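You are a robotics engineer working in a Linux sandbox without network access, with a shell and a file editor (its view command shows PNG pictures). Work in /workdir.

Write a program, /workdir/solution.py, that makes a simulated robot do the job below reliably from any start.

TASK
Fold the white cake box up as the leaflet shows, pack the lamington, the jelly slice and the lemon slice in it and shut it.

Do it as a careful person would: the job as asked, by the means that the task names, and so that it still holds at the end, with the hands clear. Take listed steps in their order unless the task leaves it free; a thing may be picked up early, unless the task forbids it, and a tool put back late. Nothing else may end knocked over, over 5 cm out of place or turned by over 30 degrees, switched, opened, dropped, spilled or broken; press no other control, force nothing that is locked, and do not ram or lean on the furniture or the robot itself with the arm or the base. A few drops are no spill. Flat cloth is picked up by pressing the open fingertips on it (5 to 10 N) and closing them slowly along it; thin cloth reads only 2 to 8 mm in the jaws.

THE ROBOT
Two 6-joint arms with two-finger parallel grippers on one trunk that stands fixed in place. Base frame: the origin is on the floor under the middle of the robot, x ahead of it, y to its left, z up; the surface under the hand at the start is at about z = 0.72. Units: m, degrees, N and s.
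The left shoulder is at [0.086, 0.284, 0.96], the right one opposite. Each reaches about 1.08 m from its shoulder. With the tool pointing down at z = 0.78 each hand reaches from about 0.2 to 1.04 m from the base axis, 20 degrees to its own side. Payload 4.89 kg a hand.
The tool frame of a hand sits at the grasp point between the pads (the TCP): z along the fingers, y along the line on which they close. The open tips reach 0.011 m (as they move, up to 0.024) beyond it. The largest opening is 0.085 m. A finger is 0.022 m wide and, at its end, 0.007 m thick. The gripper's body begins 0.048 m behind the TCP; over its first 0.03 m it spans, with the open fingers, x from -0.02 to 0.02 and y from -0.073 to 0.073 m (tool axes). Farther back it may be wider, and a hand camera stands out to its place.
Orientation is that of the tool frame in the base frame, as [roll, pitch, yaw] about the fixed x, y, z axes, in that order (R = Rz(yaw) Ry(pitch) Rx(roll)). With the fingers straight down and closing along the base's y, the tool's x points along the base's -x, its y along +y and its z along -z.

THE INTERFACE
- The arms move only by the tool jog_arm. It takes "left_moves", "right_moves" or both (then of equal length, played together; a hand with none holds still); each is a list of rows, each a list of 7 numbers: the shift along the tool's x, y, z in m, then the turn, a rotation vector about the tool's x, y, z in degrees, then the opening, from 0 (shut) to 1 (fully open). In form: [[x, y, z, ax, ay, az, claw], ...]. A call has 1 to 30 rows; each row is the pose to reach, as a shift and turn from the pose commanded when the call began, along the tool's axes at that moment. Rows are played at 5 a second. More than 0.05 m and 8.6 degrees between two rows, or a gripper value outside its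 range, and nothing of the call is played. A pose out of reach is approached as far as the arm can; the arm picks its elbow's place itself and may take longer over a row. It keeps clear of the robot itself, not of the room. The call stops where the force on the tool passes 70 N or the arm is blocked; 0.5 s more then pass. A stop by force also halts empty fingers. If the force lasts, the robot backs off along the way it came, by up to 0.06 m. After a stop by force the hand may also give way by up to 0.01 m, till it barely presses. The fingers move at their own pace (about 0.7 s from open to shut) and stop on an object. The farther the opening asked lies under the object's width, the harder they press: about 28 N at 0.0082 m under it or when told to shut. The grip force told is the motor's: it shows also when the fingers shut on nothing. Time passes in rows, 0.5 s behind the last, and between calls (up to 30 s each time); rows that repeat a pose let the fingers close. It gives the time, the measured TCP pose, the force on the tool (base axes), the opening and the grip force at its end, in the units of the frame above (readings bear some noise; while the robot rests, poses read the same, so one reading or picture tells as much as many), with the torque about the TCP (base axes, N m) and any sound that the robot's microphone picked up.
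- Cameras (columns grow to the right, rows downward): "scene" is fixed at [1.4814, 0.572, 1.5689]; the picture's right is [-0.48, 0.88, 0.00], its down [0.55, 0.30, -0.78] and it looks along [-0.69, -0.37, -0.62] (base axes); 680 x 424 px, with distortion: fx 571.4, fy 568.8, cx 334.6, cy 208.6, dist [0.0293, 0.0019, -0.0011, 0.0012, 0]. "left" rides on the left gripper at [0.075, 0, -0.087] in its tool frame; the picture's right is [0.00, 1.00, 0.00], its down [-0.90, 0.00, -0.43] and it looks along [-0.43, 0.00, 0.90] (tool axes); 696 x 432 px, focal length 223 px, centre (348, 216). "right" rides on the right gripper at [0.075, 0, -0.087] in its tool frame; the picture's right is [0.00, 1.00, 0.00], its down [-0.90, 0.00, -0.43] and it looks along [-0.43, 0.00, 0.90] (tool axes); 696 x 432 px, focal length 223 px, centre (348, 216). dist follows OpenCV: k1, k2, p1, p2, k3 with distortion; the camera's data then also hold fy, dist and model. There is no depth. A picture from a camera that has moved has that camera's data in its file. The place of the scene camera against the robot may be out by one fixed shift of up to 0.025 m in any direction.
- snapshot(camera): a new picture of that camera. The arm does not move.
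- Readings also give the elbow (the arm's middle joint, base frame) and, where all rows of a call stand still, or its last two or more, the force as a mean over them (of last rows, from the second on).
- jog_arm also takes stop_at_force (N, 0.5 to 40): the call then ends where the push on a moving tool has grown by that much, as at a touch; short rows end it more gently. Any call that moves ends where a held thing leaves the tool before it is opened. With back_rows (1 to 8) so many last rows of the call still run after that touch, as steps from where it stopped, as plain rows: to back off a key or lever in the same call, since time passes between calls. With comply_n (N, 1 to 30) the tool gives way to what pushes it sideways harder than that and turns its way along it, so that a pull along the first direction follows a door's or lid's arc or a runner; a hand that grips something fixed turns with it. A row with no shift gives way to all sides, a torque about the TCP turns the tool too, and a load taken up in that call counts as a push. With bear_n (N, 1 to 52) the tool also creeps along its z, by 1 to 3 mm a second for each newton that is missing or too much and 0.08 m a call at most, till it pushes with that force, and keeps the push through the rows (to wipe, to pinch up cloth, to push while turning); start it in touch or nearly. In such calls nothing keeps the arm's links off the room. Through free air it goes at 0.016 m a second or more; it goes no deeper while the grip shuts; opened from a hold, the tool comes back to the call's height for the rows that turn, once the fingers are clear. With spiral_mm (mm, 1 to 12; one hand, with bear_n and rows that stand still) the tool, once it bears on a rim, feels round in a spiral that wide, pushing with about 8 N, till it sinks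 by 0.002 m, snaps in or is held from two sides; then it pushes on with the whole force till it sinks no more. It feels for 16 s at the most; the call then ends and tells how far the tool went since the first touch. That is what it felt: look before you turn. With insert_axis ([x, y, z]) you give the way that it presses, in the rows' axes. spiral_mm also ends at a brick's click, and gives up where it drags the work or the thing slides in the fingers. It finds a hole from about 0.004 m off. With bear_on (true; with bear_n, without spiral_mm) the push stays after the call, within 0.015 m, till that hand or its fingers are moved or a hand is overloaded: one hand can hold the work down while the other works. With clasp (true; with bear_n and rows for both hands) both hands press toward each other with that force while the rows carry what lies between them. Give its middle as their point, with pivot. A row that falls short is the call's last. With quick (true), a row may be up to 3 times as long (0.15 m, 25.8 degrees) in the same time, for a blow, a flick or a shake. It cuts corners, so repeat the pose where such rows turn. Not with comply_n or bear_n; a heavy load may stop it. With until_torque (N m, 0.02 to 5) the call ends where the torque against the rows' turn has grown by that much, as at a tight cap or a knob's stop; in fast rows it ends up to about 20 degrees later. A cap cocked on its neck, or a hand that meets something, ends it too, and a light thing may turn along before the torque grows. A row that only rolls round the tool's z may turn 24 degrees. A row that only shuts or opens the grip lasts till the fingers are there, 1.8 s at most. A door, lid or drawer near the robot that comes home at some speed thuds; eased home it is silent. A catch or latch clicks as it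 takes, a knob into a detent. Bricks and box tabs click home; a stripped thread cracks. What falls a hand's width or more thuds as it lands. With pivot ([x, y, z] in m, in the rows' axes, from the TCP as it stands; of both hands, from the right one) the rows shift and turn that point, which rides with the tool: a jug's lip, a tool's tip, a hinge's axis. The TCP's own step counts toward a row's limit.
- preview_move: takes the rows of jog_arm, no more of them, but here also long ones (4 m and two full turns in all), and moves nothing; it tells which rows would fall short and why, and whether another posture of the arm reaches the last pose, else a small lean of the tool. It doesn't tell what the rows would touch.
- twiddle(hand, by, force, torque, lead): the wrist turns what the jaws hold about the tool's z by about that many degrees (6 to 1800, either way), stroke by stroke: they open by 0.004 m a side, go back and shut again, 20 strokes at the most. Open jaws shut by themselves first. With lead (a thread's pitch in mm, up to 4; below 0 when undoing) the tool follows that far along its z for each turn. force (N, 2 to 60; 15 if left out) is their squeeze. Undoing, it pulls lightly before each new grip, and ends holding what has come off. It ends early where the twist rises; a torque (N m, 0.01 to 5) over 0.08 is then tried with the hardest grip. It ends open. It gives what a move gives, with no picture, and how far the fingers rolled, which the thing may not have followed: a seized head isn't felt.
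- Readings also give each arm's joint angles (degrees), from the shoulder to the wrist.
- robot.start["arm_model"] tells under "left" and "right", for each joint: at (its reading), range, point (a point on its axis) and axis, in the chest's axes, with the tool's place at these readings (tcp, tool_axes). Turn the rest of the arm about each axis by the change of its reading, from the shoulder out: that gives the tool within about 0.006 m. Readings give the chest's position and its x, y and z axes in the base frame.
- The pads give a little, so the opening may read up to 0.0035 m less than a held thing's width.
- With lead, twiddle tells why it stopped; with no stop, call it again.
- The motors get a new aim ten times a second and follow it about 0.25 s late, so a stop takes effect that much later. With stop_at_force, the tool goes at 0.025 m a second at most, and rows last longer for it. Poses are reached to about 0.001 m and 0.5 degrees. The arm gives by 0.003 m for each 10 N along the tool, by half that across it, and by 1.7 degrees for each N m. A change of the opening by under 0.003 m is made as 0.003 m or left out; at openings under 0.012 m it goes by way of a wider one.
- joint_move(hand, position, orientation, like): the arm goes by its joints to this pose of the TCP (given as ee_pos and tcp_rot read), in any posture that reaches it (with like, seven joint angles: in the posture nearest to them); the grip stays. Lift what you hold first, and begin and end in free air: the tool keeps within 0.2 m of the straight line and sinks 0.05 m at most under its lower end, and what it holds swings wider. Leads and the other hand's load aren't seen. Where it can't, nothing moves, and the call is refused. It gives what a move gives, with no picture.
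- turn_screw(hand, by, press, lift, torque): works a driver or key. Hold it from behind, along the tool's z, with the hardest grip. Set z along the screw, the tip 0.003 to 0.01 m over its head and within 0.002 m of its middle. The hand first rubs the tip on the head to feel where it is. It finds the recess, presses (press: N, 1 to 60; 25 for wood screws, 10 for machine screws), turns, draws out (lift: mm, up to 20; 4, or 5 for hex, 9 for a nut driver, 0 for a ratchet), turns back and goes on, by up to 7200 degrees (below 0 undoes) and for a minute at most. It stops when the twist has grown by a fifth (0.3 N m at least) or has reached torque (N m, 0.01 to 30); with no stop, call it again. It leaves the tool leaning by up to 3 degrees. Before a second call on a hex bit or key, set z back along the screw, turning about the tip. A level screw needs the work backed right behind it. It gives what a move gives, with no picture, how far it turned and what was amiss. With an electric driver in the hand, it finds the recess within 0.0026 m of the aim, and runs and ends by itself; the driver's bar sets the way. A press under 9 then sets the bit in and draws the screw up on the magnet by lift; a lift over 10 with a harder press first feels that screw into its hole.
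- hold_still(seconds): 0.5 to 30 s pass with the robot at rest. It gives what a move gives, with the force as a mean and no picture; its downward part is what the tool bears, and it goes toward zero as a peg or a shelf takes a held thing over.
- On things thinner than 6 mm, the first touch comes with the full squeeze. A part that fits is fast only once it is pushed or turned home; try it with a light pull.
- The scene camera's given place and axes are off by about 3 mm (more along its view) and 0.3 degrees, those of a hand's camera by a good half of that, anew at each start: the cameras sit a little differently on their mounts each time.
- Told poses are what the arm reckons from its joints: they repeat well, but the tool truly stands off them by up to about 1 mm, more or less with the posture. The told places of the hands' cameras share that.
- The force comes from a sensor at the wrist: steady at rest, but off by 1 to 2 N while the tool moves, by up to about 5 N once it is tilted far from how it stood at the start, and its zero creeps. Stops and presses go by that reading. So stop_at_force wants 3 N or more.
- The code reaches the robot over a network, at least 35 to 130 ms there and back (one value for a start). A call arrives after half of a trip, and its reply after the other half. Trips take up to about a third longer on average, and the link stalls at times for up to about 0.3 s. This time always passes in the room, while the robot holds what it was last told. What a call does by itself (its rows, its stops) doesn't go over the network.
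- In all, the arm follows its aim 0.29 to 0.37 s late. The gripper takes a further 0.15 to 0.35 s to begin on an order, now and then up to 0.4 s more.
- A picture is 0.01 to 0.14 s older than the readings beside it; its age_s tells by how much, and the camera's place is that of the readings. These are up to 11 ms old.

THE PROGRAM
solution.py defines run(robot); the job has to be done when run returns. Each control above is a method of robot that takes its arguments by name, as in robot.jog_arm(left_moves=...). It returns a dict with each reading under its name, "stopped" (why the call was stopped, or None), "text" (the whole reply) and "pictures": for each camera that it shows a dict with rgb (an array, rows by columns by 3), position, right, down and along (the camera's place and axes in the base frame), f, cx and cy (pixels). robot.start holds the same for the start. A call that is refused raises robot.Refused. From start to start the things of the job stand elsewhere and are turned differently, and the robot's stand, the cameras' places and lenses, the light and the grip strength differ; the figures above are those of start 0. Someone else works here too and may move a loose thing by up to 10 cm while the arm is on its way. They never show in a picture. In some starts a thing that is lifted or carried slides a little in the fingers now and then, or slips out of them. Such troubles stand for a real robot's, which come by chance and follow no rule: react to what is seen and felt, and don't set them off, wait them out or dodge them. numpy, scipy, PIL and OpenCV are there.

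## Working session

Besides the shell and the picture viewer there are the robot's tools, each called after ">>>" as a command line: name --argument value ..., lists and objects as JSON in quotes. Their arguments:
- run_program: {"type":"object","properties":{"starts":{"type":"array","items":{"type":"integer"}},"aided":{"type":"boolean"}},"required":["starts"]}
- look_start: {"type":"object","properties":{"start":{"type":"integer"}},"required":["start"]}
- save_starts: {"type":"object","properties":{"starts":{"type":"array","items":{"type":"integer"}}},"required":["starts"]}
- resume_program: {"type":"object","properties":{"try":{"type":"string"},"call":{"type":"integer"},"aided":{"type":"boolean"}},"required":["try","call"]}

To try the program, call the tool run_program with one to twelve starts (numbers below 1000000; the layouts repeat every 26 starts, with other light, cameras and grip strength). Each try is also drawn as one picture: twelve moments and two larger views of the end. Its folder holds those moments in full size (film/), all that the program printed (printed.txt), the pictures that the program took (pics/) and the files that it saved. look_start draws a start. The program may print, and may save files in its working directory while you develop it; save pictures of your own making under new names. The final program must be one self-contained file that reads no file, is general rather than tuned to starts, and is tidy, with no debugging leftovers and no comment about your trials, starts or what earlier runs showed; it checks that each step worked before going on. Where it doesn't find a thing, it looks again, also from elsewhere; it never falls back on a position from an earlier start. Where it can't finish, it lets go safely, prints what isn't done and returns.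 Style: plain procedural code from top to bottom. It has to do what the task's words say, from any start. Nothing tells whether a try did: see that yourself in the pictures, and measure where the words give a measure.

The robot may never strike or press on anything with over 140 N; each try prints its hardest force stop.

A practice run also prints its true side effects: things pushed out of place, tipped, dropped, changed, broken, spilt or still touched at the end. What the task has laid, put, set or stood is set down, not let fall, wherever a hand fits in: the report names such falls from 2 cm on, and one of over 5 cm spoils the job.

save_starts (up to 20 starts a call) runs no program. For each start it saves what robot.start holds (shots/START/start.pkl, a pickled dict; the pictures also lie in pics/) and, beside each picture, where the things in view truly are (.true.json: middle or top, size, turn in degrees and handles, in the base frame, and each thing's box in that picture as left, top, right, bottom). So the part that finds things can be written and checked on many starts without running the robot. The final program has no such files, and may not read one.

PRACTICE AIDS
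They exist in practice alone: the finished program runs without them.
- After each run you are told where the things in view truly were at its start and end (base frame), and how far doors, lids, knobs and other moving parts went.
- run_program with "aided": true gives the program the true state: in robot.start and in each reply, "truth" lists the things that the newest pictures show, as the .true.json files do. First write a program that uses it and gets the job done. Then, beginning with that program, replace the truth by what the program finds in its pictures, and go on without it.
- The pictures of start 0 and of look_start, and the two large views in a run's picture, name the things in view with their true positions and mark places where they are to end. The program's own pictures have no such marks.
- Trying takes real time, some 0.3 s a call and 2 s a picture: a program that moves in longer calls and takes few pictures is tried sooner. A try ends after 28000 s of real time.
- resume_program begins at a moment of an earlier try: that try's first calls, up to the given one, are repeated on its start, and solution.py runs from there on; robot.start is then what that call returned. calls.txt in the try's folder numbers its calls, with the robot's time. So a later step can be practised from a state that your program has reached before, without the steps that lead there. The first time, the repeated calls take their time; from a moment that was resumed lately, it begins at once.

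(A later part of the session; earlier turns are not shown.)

View /workdir/tmp/m.png

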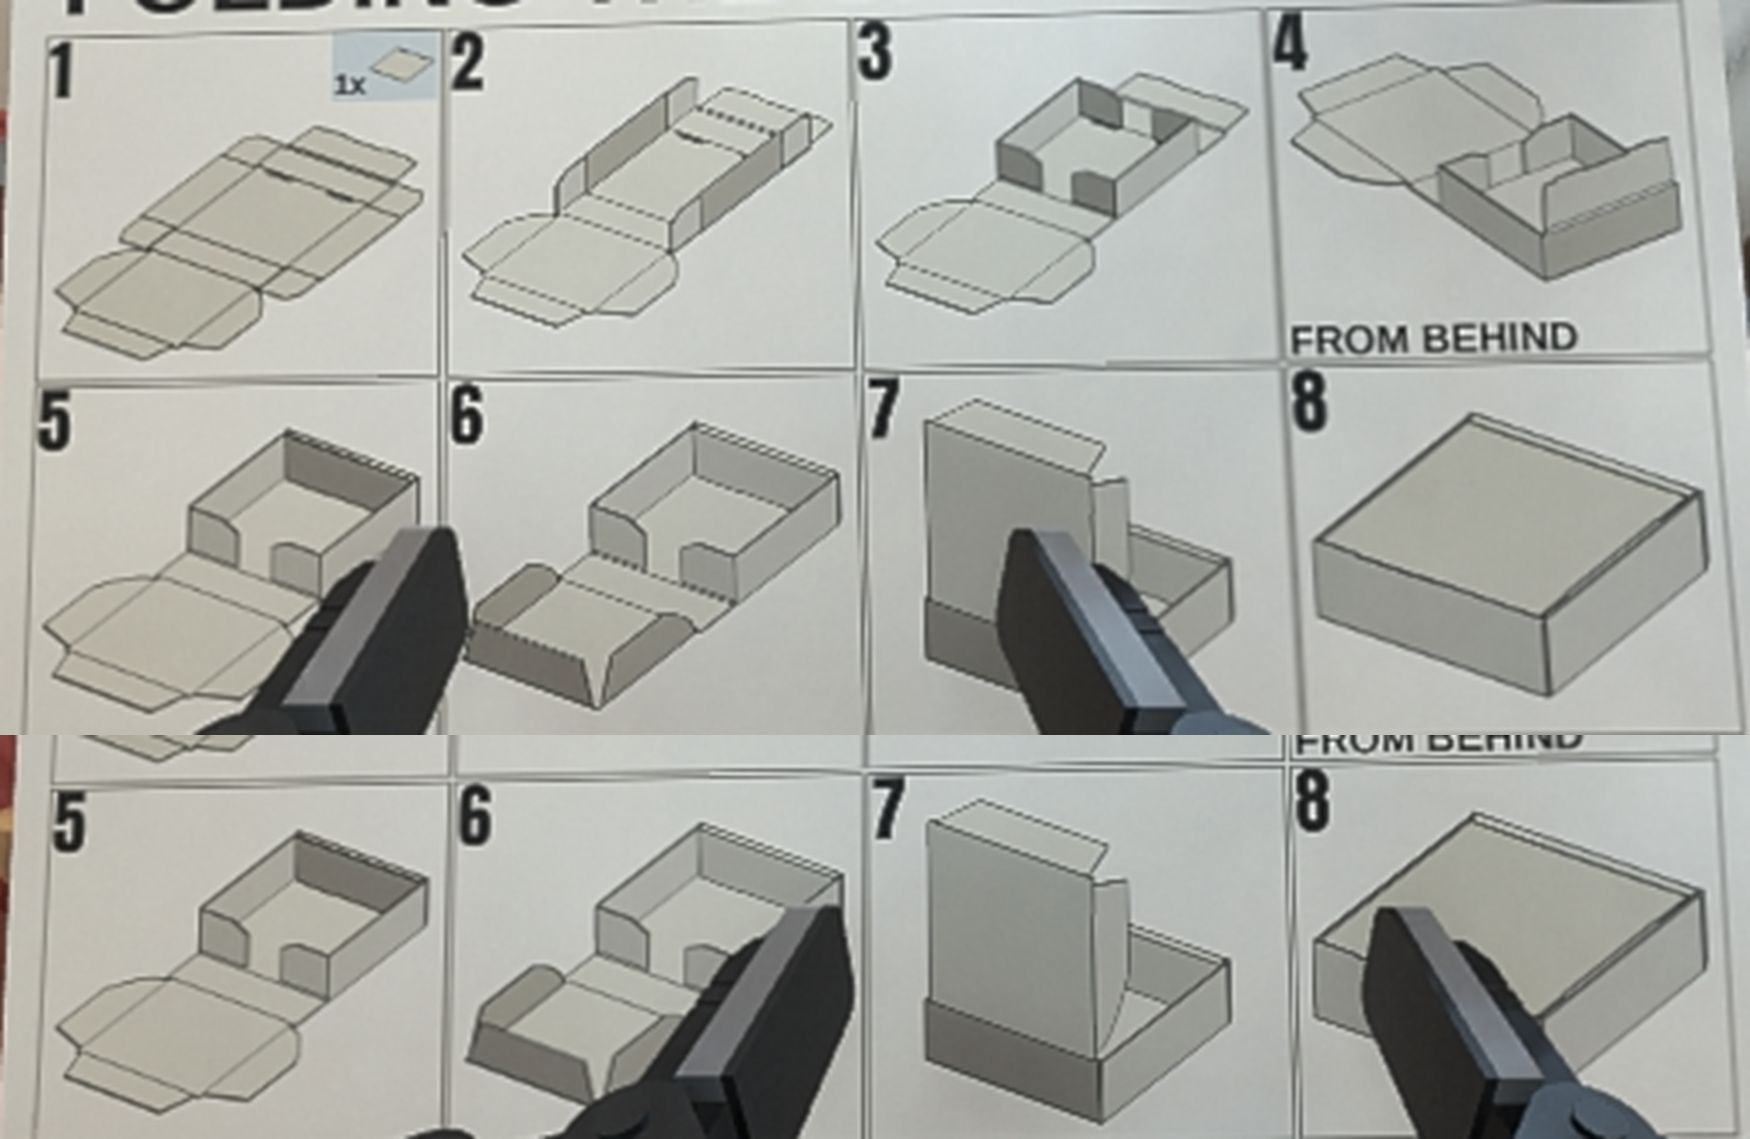

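View /workdir/tmp/rect_top0.png

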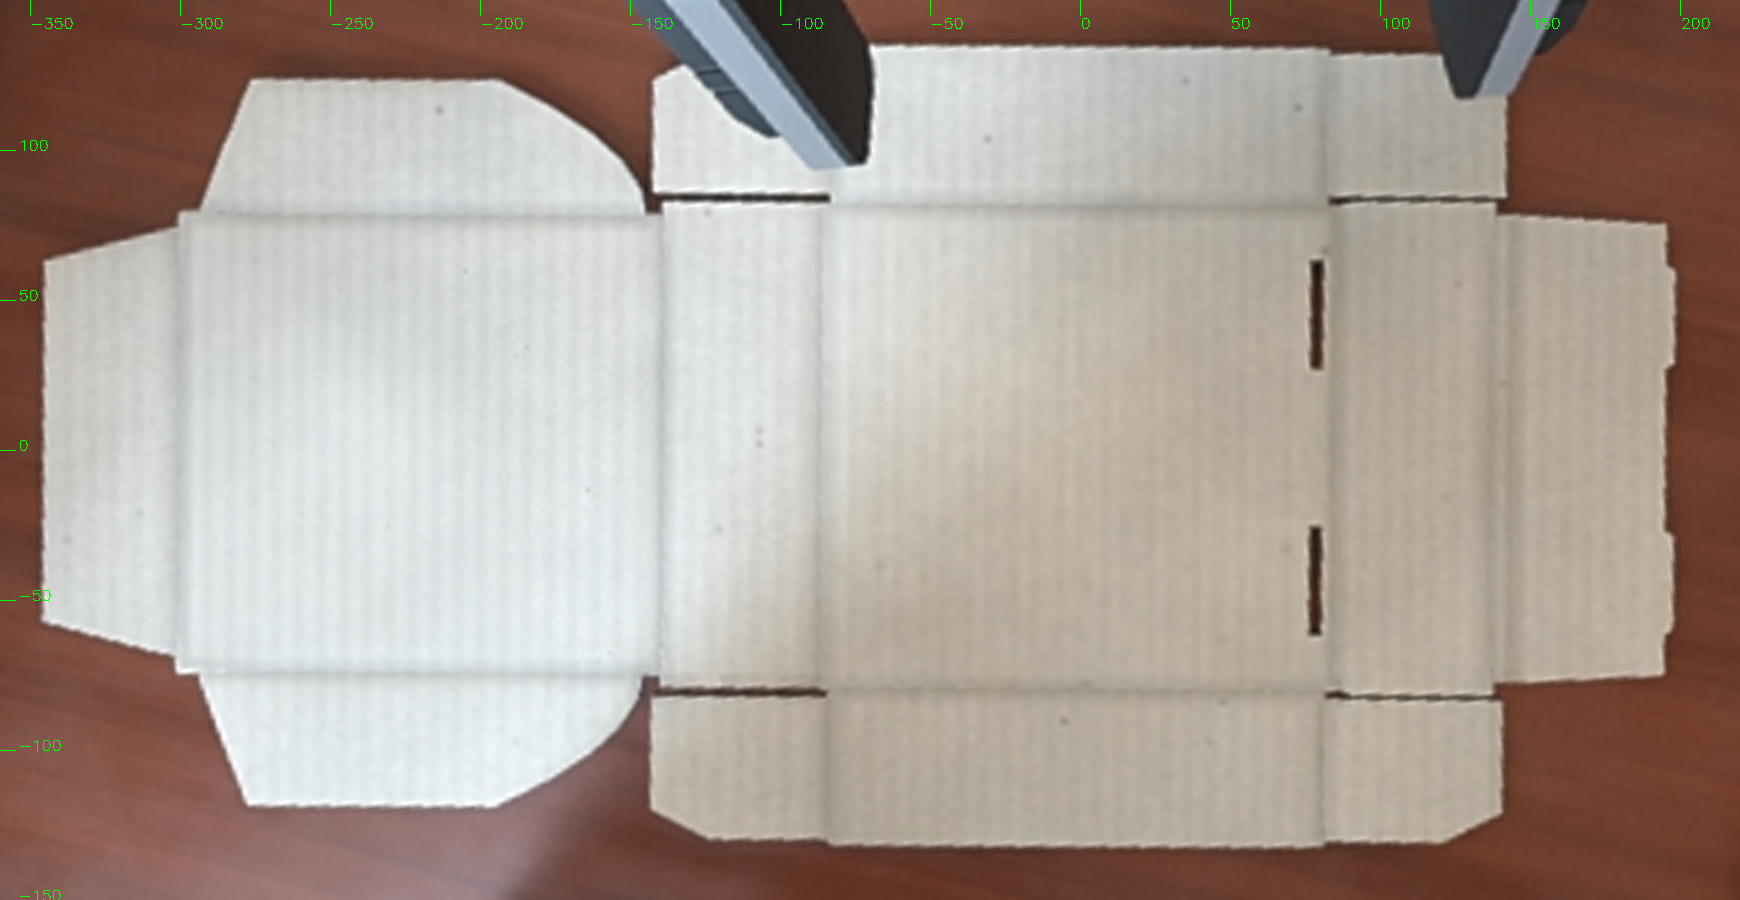

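```bash
cd /workdir
cat > lib0.py <<'EOF'
import numpy as np, cv2, pickle, json
from scipy.spatial.transform import Rotation as Rot, Slerp
np.set_printoptions(precision=4, suppress=True, linewidth=160)
HANDS=('left','right')
def pose_of(r, h):
    return np.array(r[h+'_ee_pos'], float), Rot.from_euler('xyz', r[h+'_tcp_rot'], degrees=True).as_matrix()
class S: pass
def init(robot):
    S.robot=robot; S.last=robot.start; S.T={}
    S.cmd={h:pose_of(robot.start,h) for h in HANDS}
    S.grip={h:min(1,max(0,round(robot.start[h+'_width']/0.085,2))) for h in HANDS}
    for h in HANDS:
        if S.grip[h]<0.03: S.grip[h]=0
    upd(robot.start)
def upd(r):
    S.last=r
    for t in r.get('truth',[]): S.T[t['name'].replace('white cake box','').strip() or 'box']=t
def setbox():
    b=S.T['box']; a=np.radians(b['yaw']-90)
    ins=S.T.get('inside')
    S.c=np.array([*b['centre'][:2],0.72]); S.Rb=Rot.from_euler('z',a).as_matrix()
    print('box',b['centre'],b['yaw'],b['tilt'])
def W(p): return S.c+S.Rb@np.array(p,float)/1000
def Bx(p): return S.Rb.T@(np.array(p)-S.c)*1000
def unit(v): v=np.array(v,float); return v/np.linalg.norm(v)
def ori(cam,lean=(0,0)):
    """box frame: cam = azimuth (deg) of tool x; lean=(azimuth, angle) of the wrist seen from the tip"""
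    x=np.array([np.cos(np.radians(cam)),np.sin(np.radians(cam)),0]); z=np.array([0,0,-1.])
    R=np.array([x,np.cross(z,x),z]).T
    a=np.radians(lean[0]); ax=np.array([-np.sin(a),np.cos(a),0])
    return Rot.from_rotvec(ax*np.radians(lean[1])).as_matrix()@R
def tipz(g):
    return float(np.interp(g,[0,0.25,0.5,0.75,1],[24,23.6,21.6,17.6,11]))
def at(p,R,g=0,pt=(0,0,0)):
    """pose such that tool point pt (mm, relative to the middle between the tips) is at box point p"""
    off=np.array(pt,float)+[0,0,tipz(g)]
    return (W(np.array(p,float)-R@off),S.Rb@R,g)
def resample(start,wps,step,ang):
    out=[]; p0,R0,g0=start
    for p,R,g in wps:
        rv=Rot.from_matrix(R0.T@R).as_rotvec()
        n=int(max(1,np.ceil(np.linalg.norm(p-p0)/step),np.ceil(np.degrees(np.linalg.norm(rv))/ang)))
        out+=[(p0+(p-p0)*k/n,R0@Rot.from_rotvec(rv*k/n).as_matrix(),g) for k in range(1,n+1)]
        p0,R0,g0=p,R,g
    return out
def play(step=0.04,ang=7.5,verbose=False,**kw):
    P={h:resample((*S.cmd[h],S.grip[h]),kw.pop(h),step,ang) for h in HANDS if h in kw}
    n=max(len(v) for v in P.values())
    for h in P: P[h]+=[P[h][-1]]*(n-len(P[h]))
    for i in range(0,n,30):
        A={}
        for h in P:
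            p0,R0=S.cmd[h]
            A[h+'_moves']=[[*map(float,R0.T@(a-p0)),*map(float,Rot.from_matrix(R0.T@b).as_rotvec(degrees=True)),float(g)] for a,b,g in P[h][i:i+30]]
        r=S.robot.jog_arm(**A,**kw); upd(r)
        for h in P:
            e=P[h][i:i+30][-1]; S.cmd[h]=e[:2]; S.grip[h]=e[2]
        extra=[l for l in r['text'].split('\n') if not l.startswith(('left_','right_','chest','time_s','left joints','right joints','truth'))]
        if extra: print('   >>',extra)
        if r['stopped'] or 'bear_n' in kw or 'comply_n' in kw:
            for h in P: S.cmd[h]=pose_of(r,h)
            if r['stopped']: break
    return r
def tip(h,pt=(0,0,0)):
    p,R=pose_of(S.last,h); return Bx(p+R@(np.array(pt,float)+[0,0,tipz(S.grip[h])])/1000)
def force(h): return S.Rb.T@np.array(S.last[h+'_force'])
def rep(s,h,pt=(0,0,0)):
    print(f"{S.last['time_s']:.1f} {s} {h} tip",tip(h,pt).round(1),'F',force(h).round(1),'err',((pose_of(S.last,h)[0]-S.cmd[h][0])@S.Rb*1000).round(1),'w',S.last[h+'_width'],'| other F',force(HANDS[1-HANDS.index(h)]).round(1))
def snap(c,name=None):
    r=S.robot.snapshot(camera=c); upd(r); pic=r['pictures'][c]
    if name: pickle.dump(r,open(name+'.pkl','wb'))
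    return pic
def angles(s=''):
    b=S.T['box']
    print('   ',s,'box',Bx(b['centre']).round(0),b['yaw'],b['tilt'],{k:v['now'] for k,v in sorted(S.T.items()) if 'now' in v and abs(v['now'])>0.5})
EOF
cat > exp.py <<'EOF'
def run(robot):
    init(robot); setbox()
    Rh=ori(170,(-90,15)); Rl=ori(170+10,(90,15))
    play(right=[at((0,-10,260),Rh),at((0,-10,20),Rh)],left=[at((0,150,200),Rl,1),at((0,150,40),Rl,1)])
    rep('above','right')
    play(right=[at((0,-10,-2),Rh)],stop_at_force=8); rep('touch','right')
    r=robot.hold_still(seconds=0.5); upd(r); rep('still','right')
    play(right=[(*S.cmd['right'],0)]*5,bear_n=15,bear_on=True); rep('bear','right')
    # left: outer finger pad
    sy=np.sign((Rl@[0,1,0])[1]); pad=(0,sy*42.5,0); heel=(0,sy*49.5,0)
    play(left=[at((0,142,12),Rl,1,pad)]); rep('pre','left',heel)
    play(left=[at((0,142,-3),Rl,1,pad)],stop_at_force=4); rep('table','left',heel)
    r=robot.hold_still(seconds=0.5); upd(r); rep('still','left',heel)
    z=tip('left',pad)[2]
    snap('left'); snap('right')
    for dz in (0.5,1,1.5,2):
        play(left=[at((0,142,z+dz),Rl,1,pad)]*3); rep('up%s'%dz,'left',pad)
        if abs(force('left')[2])<0.7: break
    z+=dz
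    play(left=[at((0,128,z),Rl,1,pad)],step=0.001,stop_at_force=3); rep('edge','left',pad)
    r=robot.hold_still(seconds=0.5); upd(r); rep('still','left',pad); angles()
    y=tip('left',pad)[1]
    for a in (3,6,10,15,20,30,45,60,75,90):
        rr=53-0.5-a*0.06
        play(left=[at((0,y-53+rr*np.cos(np.radians(a)),z+rr*np.sin(np.radians(a))),Rl,1,pad)],step=0.002); rep(a,'left',pad); angles()
        if a in (10,45,90): snap('left'); angles('snap')
    snap('scene'); angles('snap')
EOF
cat lib0.py exp.py > solution.py
```

```text
(no output)
```

>>> run_program --starts '[0]' --aided true

```text
start 0: the program ran to its end; ended at 33 s after 27 calls; force stops 0; side effects: cake box is still touched; picture: runs/004_start0/film.png
truly, at the start (base frame, m): white cake box middle [0.63, 0.129, 0.721], turned 111.0 degrees; lamington middle [0.946, 0.124, 0.743], turned 146.0 degrees; white cake box inside top [0.628, 0.129, 0.723], turned 111.0 degrees; jelly slice middle [0.9, 0.065, 0.742], turned 139.0 degrees; lemon slice middle [0.854, 0.006, 0.742], turned 144.0 degrees; cake box leaflet middle [0.645, -0.236, 0.853], turned -174.0 degrees; white cake box right front ear middle [0.697, 0.27, 0.721], turned to -0.0 degrees (shut 90.0, open 0.0); white cake box right side middle [0.592, 0.231, 0.721], turned to -0.0 degrees (shut 90.0, open 0.0); white cake box left back ear middle [0.563, -0.011, 0.721], turned to 0.0 degrees (shut 90.0, open 0.0); white cake box left lid wing middle [0.454, -0.041, 0.721], turned to 0.0 degrees (shut 90.0, open 0.0); white cake box right back ear middle [0.487, 0.191, 0.721], turned to 0.0 degrees (shut 90.0, open 0.0); white cake box left side middle [0.668, 0.028, 0.721], turned to -0.0 degrees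 (shut 90.0, open 0.0); white cake box lid middle [0.423, 0.051, 0.721], turned to 0.0 degrees (shut 90.0, open 0.0); white cake box front wall middle [0.736, 0.169, 0.721], turned to -0.0 degrees (shut 90.0, open 0.0); white cake box back wall middle [0.524, 0.089, 0.721], turned to -0.0 degrees (shut 90.0, open 0.0); white cake box wall top middle [0.764, 0.18, 0.721], turned to -0.0 degrees (shut 90.0, open 0.0)
truly, at the end (base frame, m): white cake box middle [0.635, 0.123, 0.721], turned 110.0 degrees; lamington middle [0.946, 0.124, 0.743], turned 146.0 degrees; white cake box inside top [0.634, 0.122, 0.723], turned 110.0 degrees; jelly slice middle [0.9, 0.065, 0.742], turned 139.0 degrees; lemon slice middle [0.854, 0.006, 0.742], turned 144.0 degrees; white cake box right side middle [0.598, 0.224, 0.722], turned to 0.0 degrees (shut 90.0, open 0.0); white cake box left side middle [0.673, 0.021, 0.722], turned to 0.0 degrees (shut 90.0, open 0.0); white cake box back wall middle [0.529, 0.084, 0.721], turned to 0.0 degrees (shut 90.0, open 0.0); white cake box front wall middle [0.742, 0.162, 0.722], turned to 0.0 degrees (shut 90.0, open 0.0); white cake box right back ear middle [0.492, 0.185, 0.722], turned to 0.0 degrees (shut 90.0, open 0.0); white cake box right front ear middle [0.704, 0.263, 0.722], turned to 0.0 degrees (shut 90.0, open 0.0); white cake box left back ear middle [0.567, -0.017, 0.722], turned to 0.0 degrees (shut 90.0, open 0.0); white cake box left front ear middle [0.778, 0.06, 0.722], turned to 0.0 degrees (shut 90.0, open 0.0); white cake box wall top middle [0.77, 0.172, 0.722], turned to -0.0 degrees (shut 90.0, open 0.0); white cake box inner wall middle [0.797, 0.183, 0.722], turned to -0.0 degrees (shut 90.0, open 0.0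); white cake box lid middle [0.428, 0.047, 0.721], turned to -0.0 degrees (shut 90.0, open 0.0)
truly, parts that move: white cake box right front ear turns from 90 (shut) to 0 (open) degrees: -0 at the start, -0 to -0 on the way, 0 at the end; white cake box right side turns from 90 (shut) to 0 (open) degrees: -0 at the start, -0 to -0 on the way, 0 at the end; white cake box left back ear turns from 90 (shut) to 0 (open) degrees: 0 at the start, 0 to 0 on the way, 0 at the end; white cake box left lid wing turns from 90 (shut) to 0 (open) degrees: 0 at the start, 0 to 0 on the way, 0 at the end; white cake box right back ear turns from 90 (shut) to 0 (open) degrees: 0 at the start, 0 to 0 on the way, 0 at the end; white cake box left side turns from 90 (shut) to 0 (open) degrees: -0 at the start, -0 to -0 on the way, 0 at the end; white cake box lid turns from 90 (shut) to 0 (open) degrees: 0 at the start, 0 to 0 on the way, -0 at the end; white cake box front wall turns from 90 (shut) to 0 (open) degrees: -0 at the start, -0 to -0 on the way, 0 at the end
s far along as the tool got"]
10.3 table left tip [ -0.2 149.8  -0.7] F [-0.6  0.2  0.4] err [0. 0. 0.] w 0.0851 | other F [-0.9 -4.7 14.5]
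11.3 still left tip [ -0.2 149.9  -0.8] F [-0.2  0.3  0.2] err [0.  0.1 0. ] w 0.0851 | other F [-1.1 -4.5 14.6]
12.7 up0.5 left tip [ -0.4 142.2   1.3] F [-0.1  0.  -0.9] err [-0.4  0.3 -0.1] w 0.0851 | other F [-1.2 -4.5 14.8]
13.9 up1 left tip [ -0.4 142.2   1.3] F [ 0.2  0.2 -0.5] err [-0.4  0.3 -0.6] w 0.0851 | other F [-1.1 -4.3 14.8]
   >> ["stopped in row 10 (left hand): the force on the tool changed by as much as was asked; the commanded pose now lies on the row's line, as far along as the tool got"]
16.5 edge left tip [ -0.1 133.6   2.4] F [-0.5  1.6  1.7] err [0. 0. 0.] w 0.0851 | other F [-1.  -4.2 14.7]
17.6 still left tip [ -0.1 133.8   2.4] F [0.6 0.8 2.1] err [-0.1  0.1  0. ] w 0.0856 | other F [-1.1 -4.3 14.4]
     box [0. 1. 1.] 111.0 0 {}
18.6 3 left tip [ -0.5 133.9   3.5] F [-0.2  0.4 -0.6] err [-0.5  1.  -1.2] w 0.0851 | other F [-1.2 -4.3 14.7]
     box [0. 1. 1.] 111.0 0 {}
19.6 6 left tip [  0.3 133.    6.9] F [-0.1 -0.1 -0.9] err [ 0.2  0.4 -0.5] w 0.0851 | other F [-1.5 -4.1 15. ]
     box [0. 1. 1.] 111.0 0 {}
20.7 10 left tip [ -0.1 132.2  10.5] F [ 0.4  0.5 -0.4] err [-0.1  0.3 -0.4] w 0.0851 | other F [-1.1 -3.7 14.7]
     box [0. 1. 1.] 111.0 0 {}
    snap box [0. 1. 1.] 111.0 0 {}
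21.9 15 left tip [ -0.3 131.1  14.6] F [-0.4  0.4 -0.7] err [-0.3  0.5 -0.7] w 0.0851 | other F [-0.9 -3.8 15. ]
     box [0. 1. 1.] 111.0 0 {}
23.2 20 left tip [  0.6 129.1  19.3] F [-0.2 -0.  -0.7] err [ 0.5  0.2 -0.2] w 0.0851 | other F [-1.  -4.1 14.7]
     box [0. 1. 1.] 111.0 0 {}
24.8 30 left tip [ -0.1 126.4  25.3] F [-0.2  4.7 -3.4] err [-0.1  1.7 -2. ] w 0.084 | other F [-1.3 -5.  15. ]
     box [0. 1. 1.] 111.0 0 {}
26.8 45 left tip [  0.1 116.8  37.2] F [-0.6  5.3  0.9] err [-0.   1.1  0.5] w 0.0847 | other F [-1.2 -5.2 14.3]
     box [0. 1. 1.] 111.0 0 {}
    snap box [0. 1. 1.] 111.0 0 {}
28.9 60 left tip [  0.3 109.3  42.9] F [-1.4 14.3 -2.1] err [ 0.3  4.3 -1. ] w 0.0832 | other F [-0.3 -9.9 13.5]
     box [1. 1. 1.] 111.0 0 {}
31.0 75 left tip [  0.6 100.3  45.3] F [ 0.7 26.4 -4.1] err [ 0.8  7.4 -2.5] w 0.0812 | other F [ -1.  -23.9   9. ]
     box [ 2. -4.  1.] 110.0 0 {}
33.0 90 left tip [ 1.2 91.8 46.2] F [ 0.6 39.3 -4.1] err [ 1.4 11.6 -1.9] w 0.0796 | other F [ -0.1 -37.6   5.7]
     box [ 3. -7.  1.] 110.0 0 {}
    snap box [ 3. -7.  1.] 110.0 0 {}
    snap box [ 3. -7.  1.] 110.0 0 {}
```

```bash
cd /workdir; head -12 runs/004_start0/printed.txt; ls runs/004_start0/pics; cat > mont.py <<'EOF'
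import sys,glob
from PIL import Image, ImageDraw
d=sys.argv[1]
if not '/' in d: d=sorted(glob.glob(f'runs/{d}*'))[-1] if d!='last' else sorted(glob.glob('runs/*'))[-1]
fs=[f for f in sorted(glob.glob(d+'/pics/*.png')) if not f.split('/')[-1].startswith('000')]
if len(sys.argv)>2 and sys.argv[2]!='all':
    fs=eval('fs['+sys.argv[2]+']') if ':' in sys.argv[2] else [fs[int(i)] for i in sys.argv[2].split(',')]
sc=float(sys.argv[3]) if len(sys.argv)>3 else (1 if len(fs)<=4 else 0.72)
nc=2 if len(fs)<=4 else 3 if sc>0.55 else 4
w,h=int(696*sc),int(432*sc)
W=Image.new('RGB',(w*min(nc,len(fs)),h*((len(fs)+nc-1)//nc)))
for k,f in enumerate(fs):
    im=Image.open(f).convert('RGB').resize((w,h),Image.LANCZOS); ImageDraw.Draw(im).text((4,4),f.split('/')[-1],fill=(0,255,0))
    W.paste(im,((k%nc)*w,(k//nc)*h))
W.save('tmp/m.png'); print(d,len(fs))
EOF
python3 mont.py last
```

```text
box [0.63, 0.129, 0.721] 111.0 0
3.4 above right tip [-0.6 -9.6 19. ] F [0.9 0.6 0.7] err [-0.5  0.3 -1. ] w 0.0 | other F [-0.3  0.2 -0.3]
   >> ["stopped in row 1 (right hand): the force on the tool changed by as much as was asked; the commanded pose now lies on the row's line, as far along as the tool got"]
5.2 touch right tip [ 0.3 -9.8  4.2] F [0.3 0.2 2.6] err [0. 0. 0.] w 0.0 | other F [-0.3  0.3 -0.1]
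6.2 still right tip [ 0.2 -9.7  4.3] F [0.8 0.6 2.6] err [-0.1  0.   0.1] w 0.0 | other F [ 0.   0.3 -0.7]
7.8 bear right tip [ 0.4 -9.2  3.6] F [-1. -5. 15.] err [0. 0. 0.] w 0.0 | other F [-0.5  0.5 -0.5]
8.9 pre left tip [ -0.7 149.5  10.4] F [-0.3 -0.2 -0.2] err [-0.7  0.7  0.2] w 0.0851 | other F [-1.5 -4.  15. ]
   >> ["stopped in row 1 (left hand): the force on the tool changed by as much as was asked; the commanded pose now lies on the row's line, as far along as the tool got"]
10.3 table left tip [ -0.2 149.8  -0.7] F [-0.6  0.2  0.4] err [0. 0. 0.] w 0.0851 | other F [-0.9 -4.7 14.5]
11.3 still left tip [ -0.2 149.9  -0.8] F [-0.2  0.3  0.2] err [0.  0.1 0. ] w 0.0851 | other F [-1.1 -4.5 14.6]
12.7 up0.5 left tip [ -0.4 142.2   1.3] F [-0.1  0.  -0.9] err [-0.4  0.3 -0.1] w 0.0851 | other F [-1.2 -4.5 14.8]
13.9 up1 left tip [ -0.4 142.2   1.3] F [ 0.2  0.2 -0.5] err [-0.4  0.3 -0.6] w 0.0851 | other F [-1.1 -4.3 14.8]
000_left.json
000_left.png
000_right.json
000_right.png
000_scene.json
000_scene.png
010_left.json
010_left.png
011_right.json
011_right.png
020_left.json
020_left.png
026_left.json
026_left.png
031_left.json
031_left.png
032_scene.json
032_scene.png
runs/004_start0 6
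```

View /workdir/tmp/m.png

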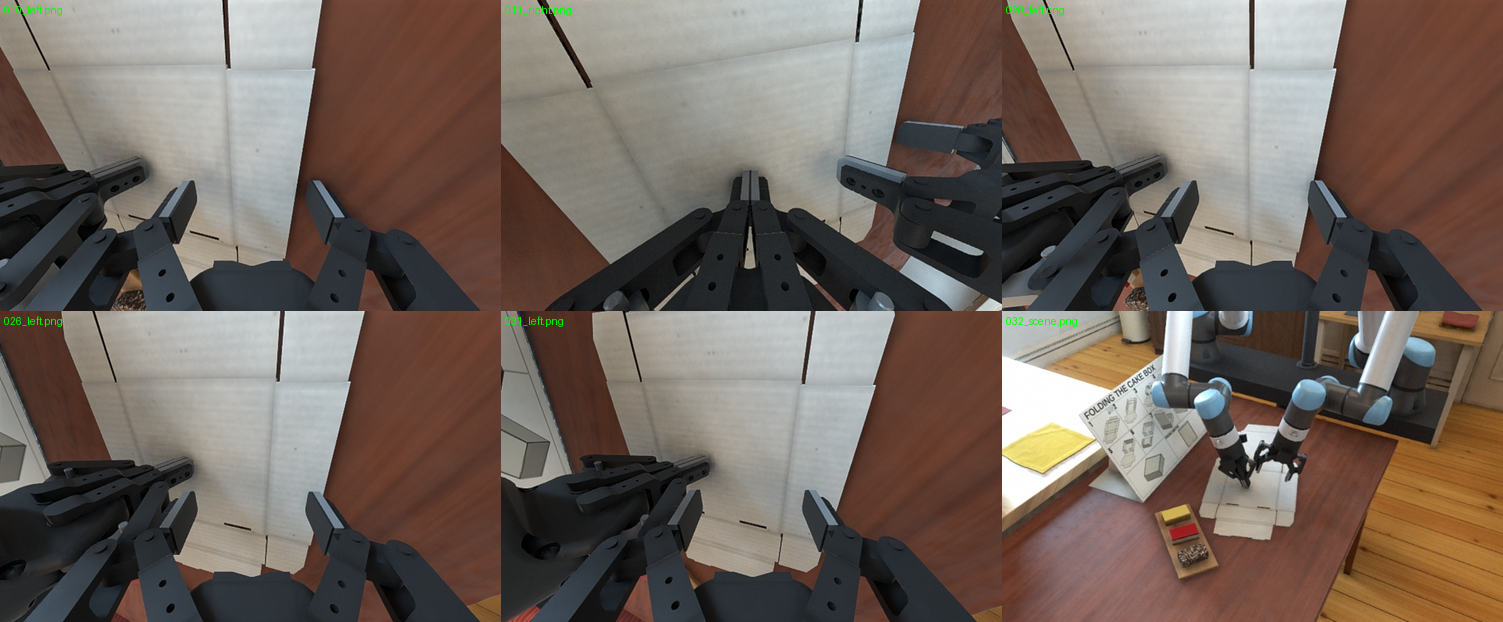

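```bash
cd /workdir; cat > exp.py <<'EOF'
def lift(Rl,pt,pre,name):
    h='left'
    play(left=[at((0,146,30),Rl,0,pt),at((0,142,8),Rl,0,pt)])
    play(left=[at((0,142,-4),Rl,0,pt)],stop_at_force=3); rep(name+' table',h,pt)
    z=tip(h,pt)[2]
    play(left=[at((0,142,z),Rl,0,pt),at((0,128,z),Rl,0,pt)],step=0.002,stop_at_force=4); rep('edge',h,pt)
    y=tip(h,pt)[1]
    play(left=[at((0,y-pre,z),Rl,0,pt)]*2); rep('pre',h,pt)
    for a in (4,8,14,22):
        rr=53-pre
        play(left=[at((0,y-53+rr*np.cos(np.radians(a)),z+rr*np.sin(np.radians(a))),Rl,0,pt)],step=0.002); rep(a,'left',pt); angles()
    if S.T['right side']['now']>5:
        snap('left'); snap('right')
        for a in (30,45,60,75,90):
            rr=53-pre-(a-22)*0.15
            play(left=[at((0,y-53+rr*np.cos(np.radians(a)),z+rr*np.sin(np.radians(a))),Rl,0,pt)],step=0.003); rep(a,'left',pt); angles()
        snap('right')
        play(left=[at((0,150,50),Rl,0,pt)],step=0.01); angles('released')
        upd(S.robot.hold_still(seconds=5)); angles('5s')
        return True
def run(robot):
    init(robot); setbox()
    Rh=ori(180,(-90,20))
    play(right=[at((0,-30,260),Rh),at((0,-30,20),Rh)],left=[at((0,150,200),ori(180),0),at((0,150,40),ori(180),0)])
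    play(right=[at((0,-30,-2),Rh)],stop_at_force=5); rep('touch','right')
    play(right=[(*S.cmd['right'],0)]*5,bear_n=15,bear_on=True); rep('bear','right')
    Rl=ori(180); sy=np.sign((Rl@[0,1,0])[1])
    if lift(Rl,(0,-sy*7,0),0.7,'vertical back'): return
    if lift(ori(180,(90,-6)),(0,-sy*7,0),0.7,'reverse'): return
    if lift(ori(90),(-11,0,0),0.7,'narrow'): return
EOF
cat lib0.py exp.py > solution.py
```

```text
(no output)
```

>>> run_program --starts '[0]' --aided true

```text
start 0: the program ran to its end; ended at 38 s after 27 calls; force stops 0; side effects: cake box is still touched; picture: runs/005_start0/film.png
truly, at the start (base frame, m): white cake box middle [0.63, 0.129, 0.721], turned 111.0 degrees; lamington middle [0.946, 0.124, 0.743], turned 146.0 degrees; white cake box inside top [0.628, 0.129, 0.723], turned 111.0 degrees; jelly slice middle [0.9, 0.065, 0.742], turned 139.0 degrees; lemon slice middle [0.854, 0.006, 0.742], turned 144.0 degrees; cake box leaflet middle [0.645, -0.236, 0.853], turned -174.0 degrees; white cake box right front ear middle [0.697, 0.27, 0.721], turned to -0.0 degrees (shut 90.0, open 0.0); white cake box right side middle [0.592, 0.231, 0.721], turned to -0.0 degrees (shut 90.0, open 0.0); white cake box left back ear middle [0.563, -0.011, 0.721], turned to 0.0 degrees (shut 90.0, open 0.0); white cake box left lid wing middle [0.454, -0.041, 0.721], turned to 0.0 degrees (shut 90.0, open 0.0); white cake box right back ear middle [0.487, 0.191, 0.721], turned to 0.0 degrees (shut 90.0, open 0.0); white cake box left side middle [0.668, 0.028, 0.721], turned to -0.0 degrees (shut 90.0, open 0.0); white cake box lid middle [0.423, 0.051, 0.721], turned to 0.0 degrees (shut 90.0, open 0.0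); white cake box front wall middle [0.736, 0.169, 0.721], turned to -0.0 degrees (shut 90.0, open 0.0); white cake box back wall middle [0.524, 0.089, 0.721], turned to -0.0 degrees (shut 90.0, open 0.0); white cake box wall top middle [0.764, 0.18, 0.721], turned to -0.0 degrees (shut 90.0, open 0.0)
truly, at the end (base frame, m): white cake box middle [0.631, 0.131, 0.721], turned 111.0 degrees; lamington middle [0.946, 0.124, 0.743], turned 146.0 degrees; white cake box inside top [0.629, 0.131, 0.723], turned 111.0 degrees; jelly slice middle [0.9, 0.065, 0.742], turned 139.0 degrees; lemon slice middle [0.854, 0.006, 0.742], turned 144.0 degrees; white cake box right side middle [0.593, 0.233, 0.722], turned to 1.4 degrees (shut 90.0, open 0.0); white cake box left side middle [0.669, 0.03, 0.722], turned to 0.0 degrees (shut 90.0, open 0.0); white cake box back wall middle [0.525, 0.092, 0.721], turned to 0.0 degrees (shut 90.0, open 0.0); white cake box right back ear middle [0.487, 0.193, 0.722], turned to 0.0 degrees (shut 90.0, open 0.0); white cake box front wall middle [0.737, 0.171, 0.722], turned to 0.0 degrees (shut 90.0, open 0.0); white cake box right front ear middle [0.698, 0.272, 0.722], turned to 0.0 degrees (shut 90.0, open 0.0); white cake box left back ear middle [0.563, -0.009, 0.722], turned to 0.0 degrees (shut 90.0, open 0.0); white cake box left front ear middle [0.774, 0.07, 0.722], turned to 0.0 degrees (shut 90.0, open 0.0); white cake box wall top middle [0.765, 0.182, 0.722], turned to -0.0 degrees (shut 90.0, open 0.0); white cake box inner wall middle [0.792, 0.192, 0.722], turned to -0.0 degrees (shut 90.0, open 0.0); white cake box lid middle [0.424, 0.054, 0.721], turned to -0.0 degrees (shut 90.0, open 0.0)
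truly, parts that move: white cake box right front ear turns from 90 (shut) to 0 (open) degrees: -0 at the start, -0 to -0 on the way, 0 at the end; white cake box right side turns from 90 (shut) to 0 (open) degrees: -0 at the start, -0 to 1.4 on the way, 1.4 at the end; white cake box left back ear turns from 90 (shut) to 0 (open) degrees: 0 at the start, 0 to 0 on the way, 0 at the end; white cake box left lid wing turns from 90 (shut) to 0 (open) degrees: 0 at the start, 0 to 0 on the way, 0 at the end; white cake box right back ear turns from 90 (shut) to 0 (open) degrees: 0 at the start, 0 to 0 on the way, 0 at the end; white cake box left side turns from 90 (shut) to 0 (open) degrees: -0 at the start, -0 to -0 on the way, 0 at the end; white cake box lid turns from 90 (shut) to 0 (open) degrees: 0 at the start, 0 to 0 on the way, -0 at the end; white cake box front wall turns from 90 (shut) to 0 (open) degrees: -0 at the start, -0 to -0 on the way, 0 at the end
: the force on the tool changed by as much as was asked; the commanded pose now lies on the row's line, as far along as the tool got"]
18.3 reverse table left tip [ -0.2 142.2  -0.2] F [-0.2 -0.2  0.6] err [0. 0. 0.] w 0.0 | other F [-0.4 -2.1 15. ]
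   >> ["stopped in row 4 (left hand): the force on the tool changed by as much as was asked; the commanded pose now lies on the row's line, as far along as the tool got"]
19.7 edge left tip [  0.1 140.2  -0.3] F [-0.1 -0.1 -0.2] err [0. 0. 0.] w 0.0 | other F [-0.3 -2.2 14.8]
20.7 pre left tip [ -0.1 139.2   0.2] F [-0.1 -0.2 -0.1] err [-0.1 -0.2  0.4] w 0.0 | other F [-0.3 -2.1 14.7]
21.9 4 left tip [  0.7 139.2   3.6] F [-0.8  0.5 -0.4] err [ 0.8 -0.   0.1] w 0.0 | other F [-0.4 -1.9 14.6]
     box [2. 2. 1.] 111.0 0 {}
22.9 8 left tip [  0.4 139.2   6.9] F [-0.4 -0.6 -0.2] err [ 0.5  0.4 -0.2] w 0.0 | other F [-0.  -2.  14.8]
     box [2. 2. 1.] 111.0 0 {}
24.2 14 left tip [  0.8 137.4  12.9] F [-0.1 -0.3 -0.5] err [ 0.7 -0.5  0.4] w 0.0 | other F [ 0.3 -1.7 14.1]
     box [2. 2. 1.] 111.0 0 {}
25.6 22 left tip [  0.3 135.4  18.9] F [-0.2  0.1  0. ] err [ 0.2 -0.2 -0.5] w 0.0 | other F [-0.  -2.  14.8]
     box [2. 2. 1.] 111.0 0 {}
   >> ["stopped in row 1 (left hand): the force on the tool changed by as much as was asked; the commanded pose now lies on the row's line, as far along as the tool got"]
30.3 narrow table left tip [ -0.6 142.    0.2] F [-0.5 -0.5  0.5] err [0. 0. 0.] w 0.0 | other F [-0.  -2.2 14.8]
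   >> ["stopped in row 5 (left hand): the force on the tool changed by as much as was asked; the commanded pose now lies on the row's line, as far along as the tool got"]
32.0 edge left tip [  1.1 136.9   0.4] F [-0.4 -0.2  0.3] err [0. 0. 0.] w 0.0 | other F [-0.4 -2.3 14.7]
33.0 pre left tip [ -0.  136.8   0.1] F [0.3 0.5 1.7] err [-0.2  0.6 -0.1] w 0.0 | other F [-0.5 -2.2 14.7]
34.0 4 left tip [ -0.4 136.2   3.3] F [ 0.1  0.1 -0.4] err [-0.5  0.1 -0.5] w 0.0 | other F [ 0.  -1.9 14.4]
     box [2. 2. 1.] 111.0 0 {'right side': 1.4}
35.1 8 left tip [ -0.5 136.2   7. ] F [-0.4  0.  -0.2] err [-0.6  0.5 -0.5] w 0.0 | other F [-0.2 -2.3 14.7]
     box [2. 2. 1.] 111.0 0 {'right side': 1.4}
36.3 14 left tip [  0.1 135.   12.7] F [-0.4  0.6 -0.7] err [ 0.   0.3 -0.1] w 0.0 | other F [ 0.1 -1.5 14.6]
     box [2. 2. 1.] 111.0 0 {'right side': 1.4}
37.7 22 left tip [ -0.4 132.3  18.6] F [-0.4 -0.2 -0.7] err [-0.5 -0.1 -1.2] w 0.0 | other F [-0.1 -1.9 15. ]
     box [2. 2. 1.] 111.0 0 {'right side': 1.4}
```

```bash
cd /workdir; head -22 runs/005_start0/printed.txt | cut -c1-150
```

```text
box [0.63, 0.129, 0.721] 111.0 0
   >> ["stopped in row 1 (right hand): the force on the tool changed by as much as was asked; the commanded pose now lies on the row's line, as far al
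4.8 touch right tip [ -0.6 -29.6   4.3] F [0.6 0.2 2.5] err [0. 0. 0.] w 0.0 | other F [-0.1  0.3  0. ]
6.5 bear right tip [  0.4 -28.3   3.5] F [-3.1 -4.6 15.4] err [0. 0. 0.] w 0.0 | other F [-0.1  0.5 -0.1]
   >> ["stopped in row 1 (left hand): the force on the tool changed by as much as was asked; the commanded pose now lies on the row's line, as far alo
8.8 vertical back table left tip [ -0.2 142.6   0.2] F [0.3 0.4 0.4] err [0. 0. 0.] w 0.0 | other F [-2.3 -4.3 14.8]
   >> ["stopped in row 4 (left hand): the force on the tool changed by as much as was asked; the commanded pose now lies on the row's line, as far alo
10.3 edge left tip [ -0.3 139.1   0.3] F [-0.4  0.4 -0.3] err [0. 0. 0.] w 0.0 | other F [-2.1 -4.2 15.1]
11.3 pre left tip [  0.1 139.    0.1] F [-1.   0.1  1.2] err [ 0.1  0.7 -0.1] w 0.0 | other F [-2.2 -3.9 15.3]
12.3 4 left tip [  0.  138.2   3.4] F [-0.4  0.1 -0.3] err [ 0.  -0.1 -0.4] w 0.0 | other F [-2.  -3.7 14.7]
     box [2. 2. 1.] 111.0 0 {}
13.4 8 left tip [ -0.1 138.1   6.9] F [-0.6  0.4 -0.7] err [-0.1  0.2 -0.6] w 0.0 | other F [-1.8 -3.6 14.9]
     box [2. 2. 1.] 111.0 0 {}
14.6 14 left tip [  0.1 137.3  12.9] F [ 0.2 -0.2 -1.1] err [0.1 0.5 0.1] w 0.0 | other F [-2.3 -3.6 15. ]
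     box [2. 2. 1.] 111.0 0 {}
16.0 22 left tip [ -0.3 135.   18.8] F [-1.  -0.4 -0.2] err [-0.3  0.3 -1. ] w 0.0 | other F [-2.1 -3.6 15.1]
     box [2. 2. 1.] 111.0 0 {}
   >> ["stopped in row 1 (left hand): the force on the tool changed by as much as was asked; the commanded pose now lies on the row's line, as far alo
18.3 reverse table left tip [ -0.2 142.2  -0.2] F [-0.2 -0.2  0.6] err [0. 0. 0.] w 0.0 | other F [-0.4 -2.1 15. ]
   >> ["stopped in row 4 (left hand): the force on the tool changed by as much as was asked; the commanded pose now lies on the row's line, as far alo
19.7 edge left tip [  0.1 140.2  -0.3] F [-0.1 -0.1 -0.2] err [0. 0. 0.] w 0.0 | other F [-0.3 -2.2 14.8]
20.7 pre left tip [ -0.1 139.2   0.2] F [-0.1 -0.2 -0.1] err [-0.1 -0.2  0.4] w 0.0 | other F [-0.3 -2.1 14.7]
```

```bash
cd /workdir; sed -i "s/        if extra: print('   >>',extra)/        if extra: print('   >>',[e[:75] for e in extra])/" lib0.py; cat > exp.py <<'EOF'
def lift(Rl,pt,name):
    h='left'
    play(left=[at((0,146,30),Rl,0,pt),at((0,142,8),Rl,0,pt)])
    play(left=[at((0,142,-4),Rl,0,pt)],stop_at_force=3); rep(name+' table',h,pt)
    z=tip(h,pt)[2]+0.7
    y=137
    while y>128:
        play(left=[at((0,y,z),Rl,0,pt)]*2,step=0.002); rep('edge',h,pt)
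        if force(h)[1]>4: break
        y-=1
    for a in (4,8,14,22):
        rr=53
        play(left=[at((0,y-53+rr*np.cos(np.radians(a)),z+rr*np.sin(np.radians(a))),Rl,0,pt)],step=0.002); rep(a,'left',pt); angles()
    if S.T['right side']['now']>5:
        snap('left'); snap('right')
        play(left=[at((0,150,z+rr*np.sin(np.radians(a))),Rl,0,pt)],step=0.01); angles('released')
        upd(S.robot.hold_still(seconds=5)); angles('5s')
        return True
def run(robot):
    init(robot); setbox()
    Rh=ori(180,(-90,20))
    play(right=[at((0,-30,260),Rh),at((0,-30,20),Rh)],left=[at((0,150,200),ori(180),0),at((0,150,40),ori(180),0)])
    play(right=[at((0,-30,-2),Rh)],stop_at_force=5); rep('touch','right')
    p=tip('right'); play(right=[at(p-[0,0,3],Rh)]*3); rep('press','right')
    Rl=ori(180); sy=np.sign((Rl@[0,1,0])[1])
    if lift(Rl,(0,-sy*7,0),'vertical back'): return
    if lift(ori(180,(90,-6)),(0,-sy*7,0),'reverse'): return
    if lift(ori(90),(-11,0,0),'narrow'): return
EOF
cat lib0.py exp.py > solution.py
```

```text
(no output)
```

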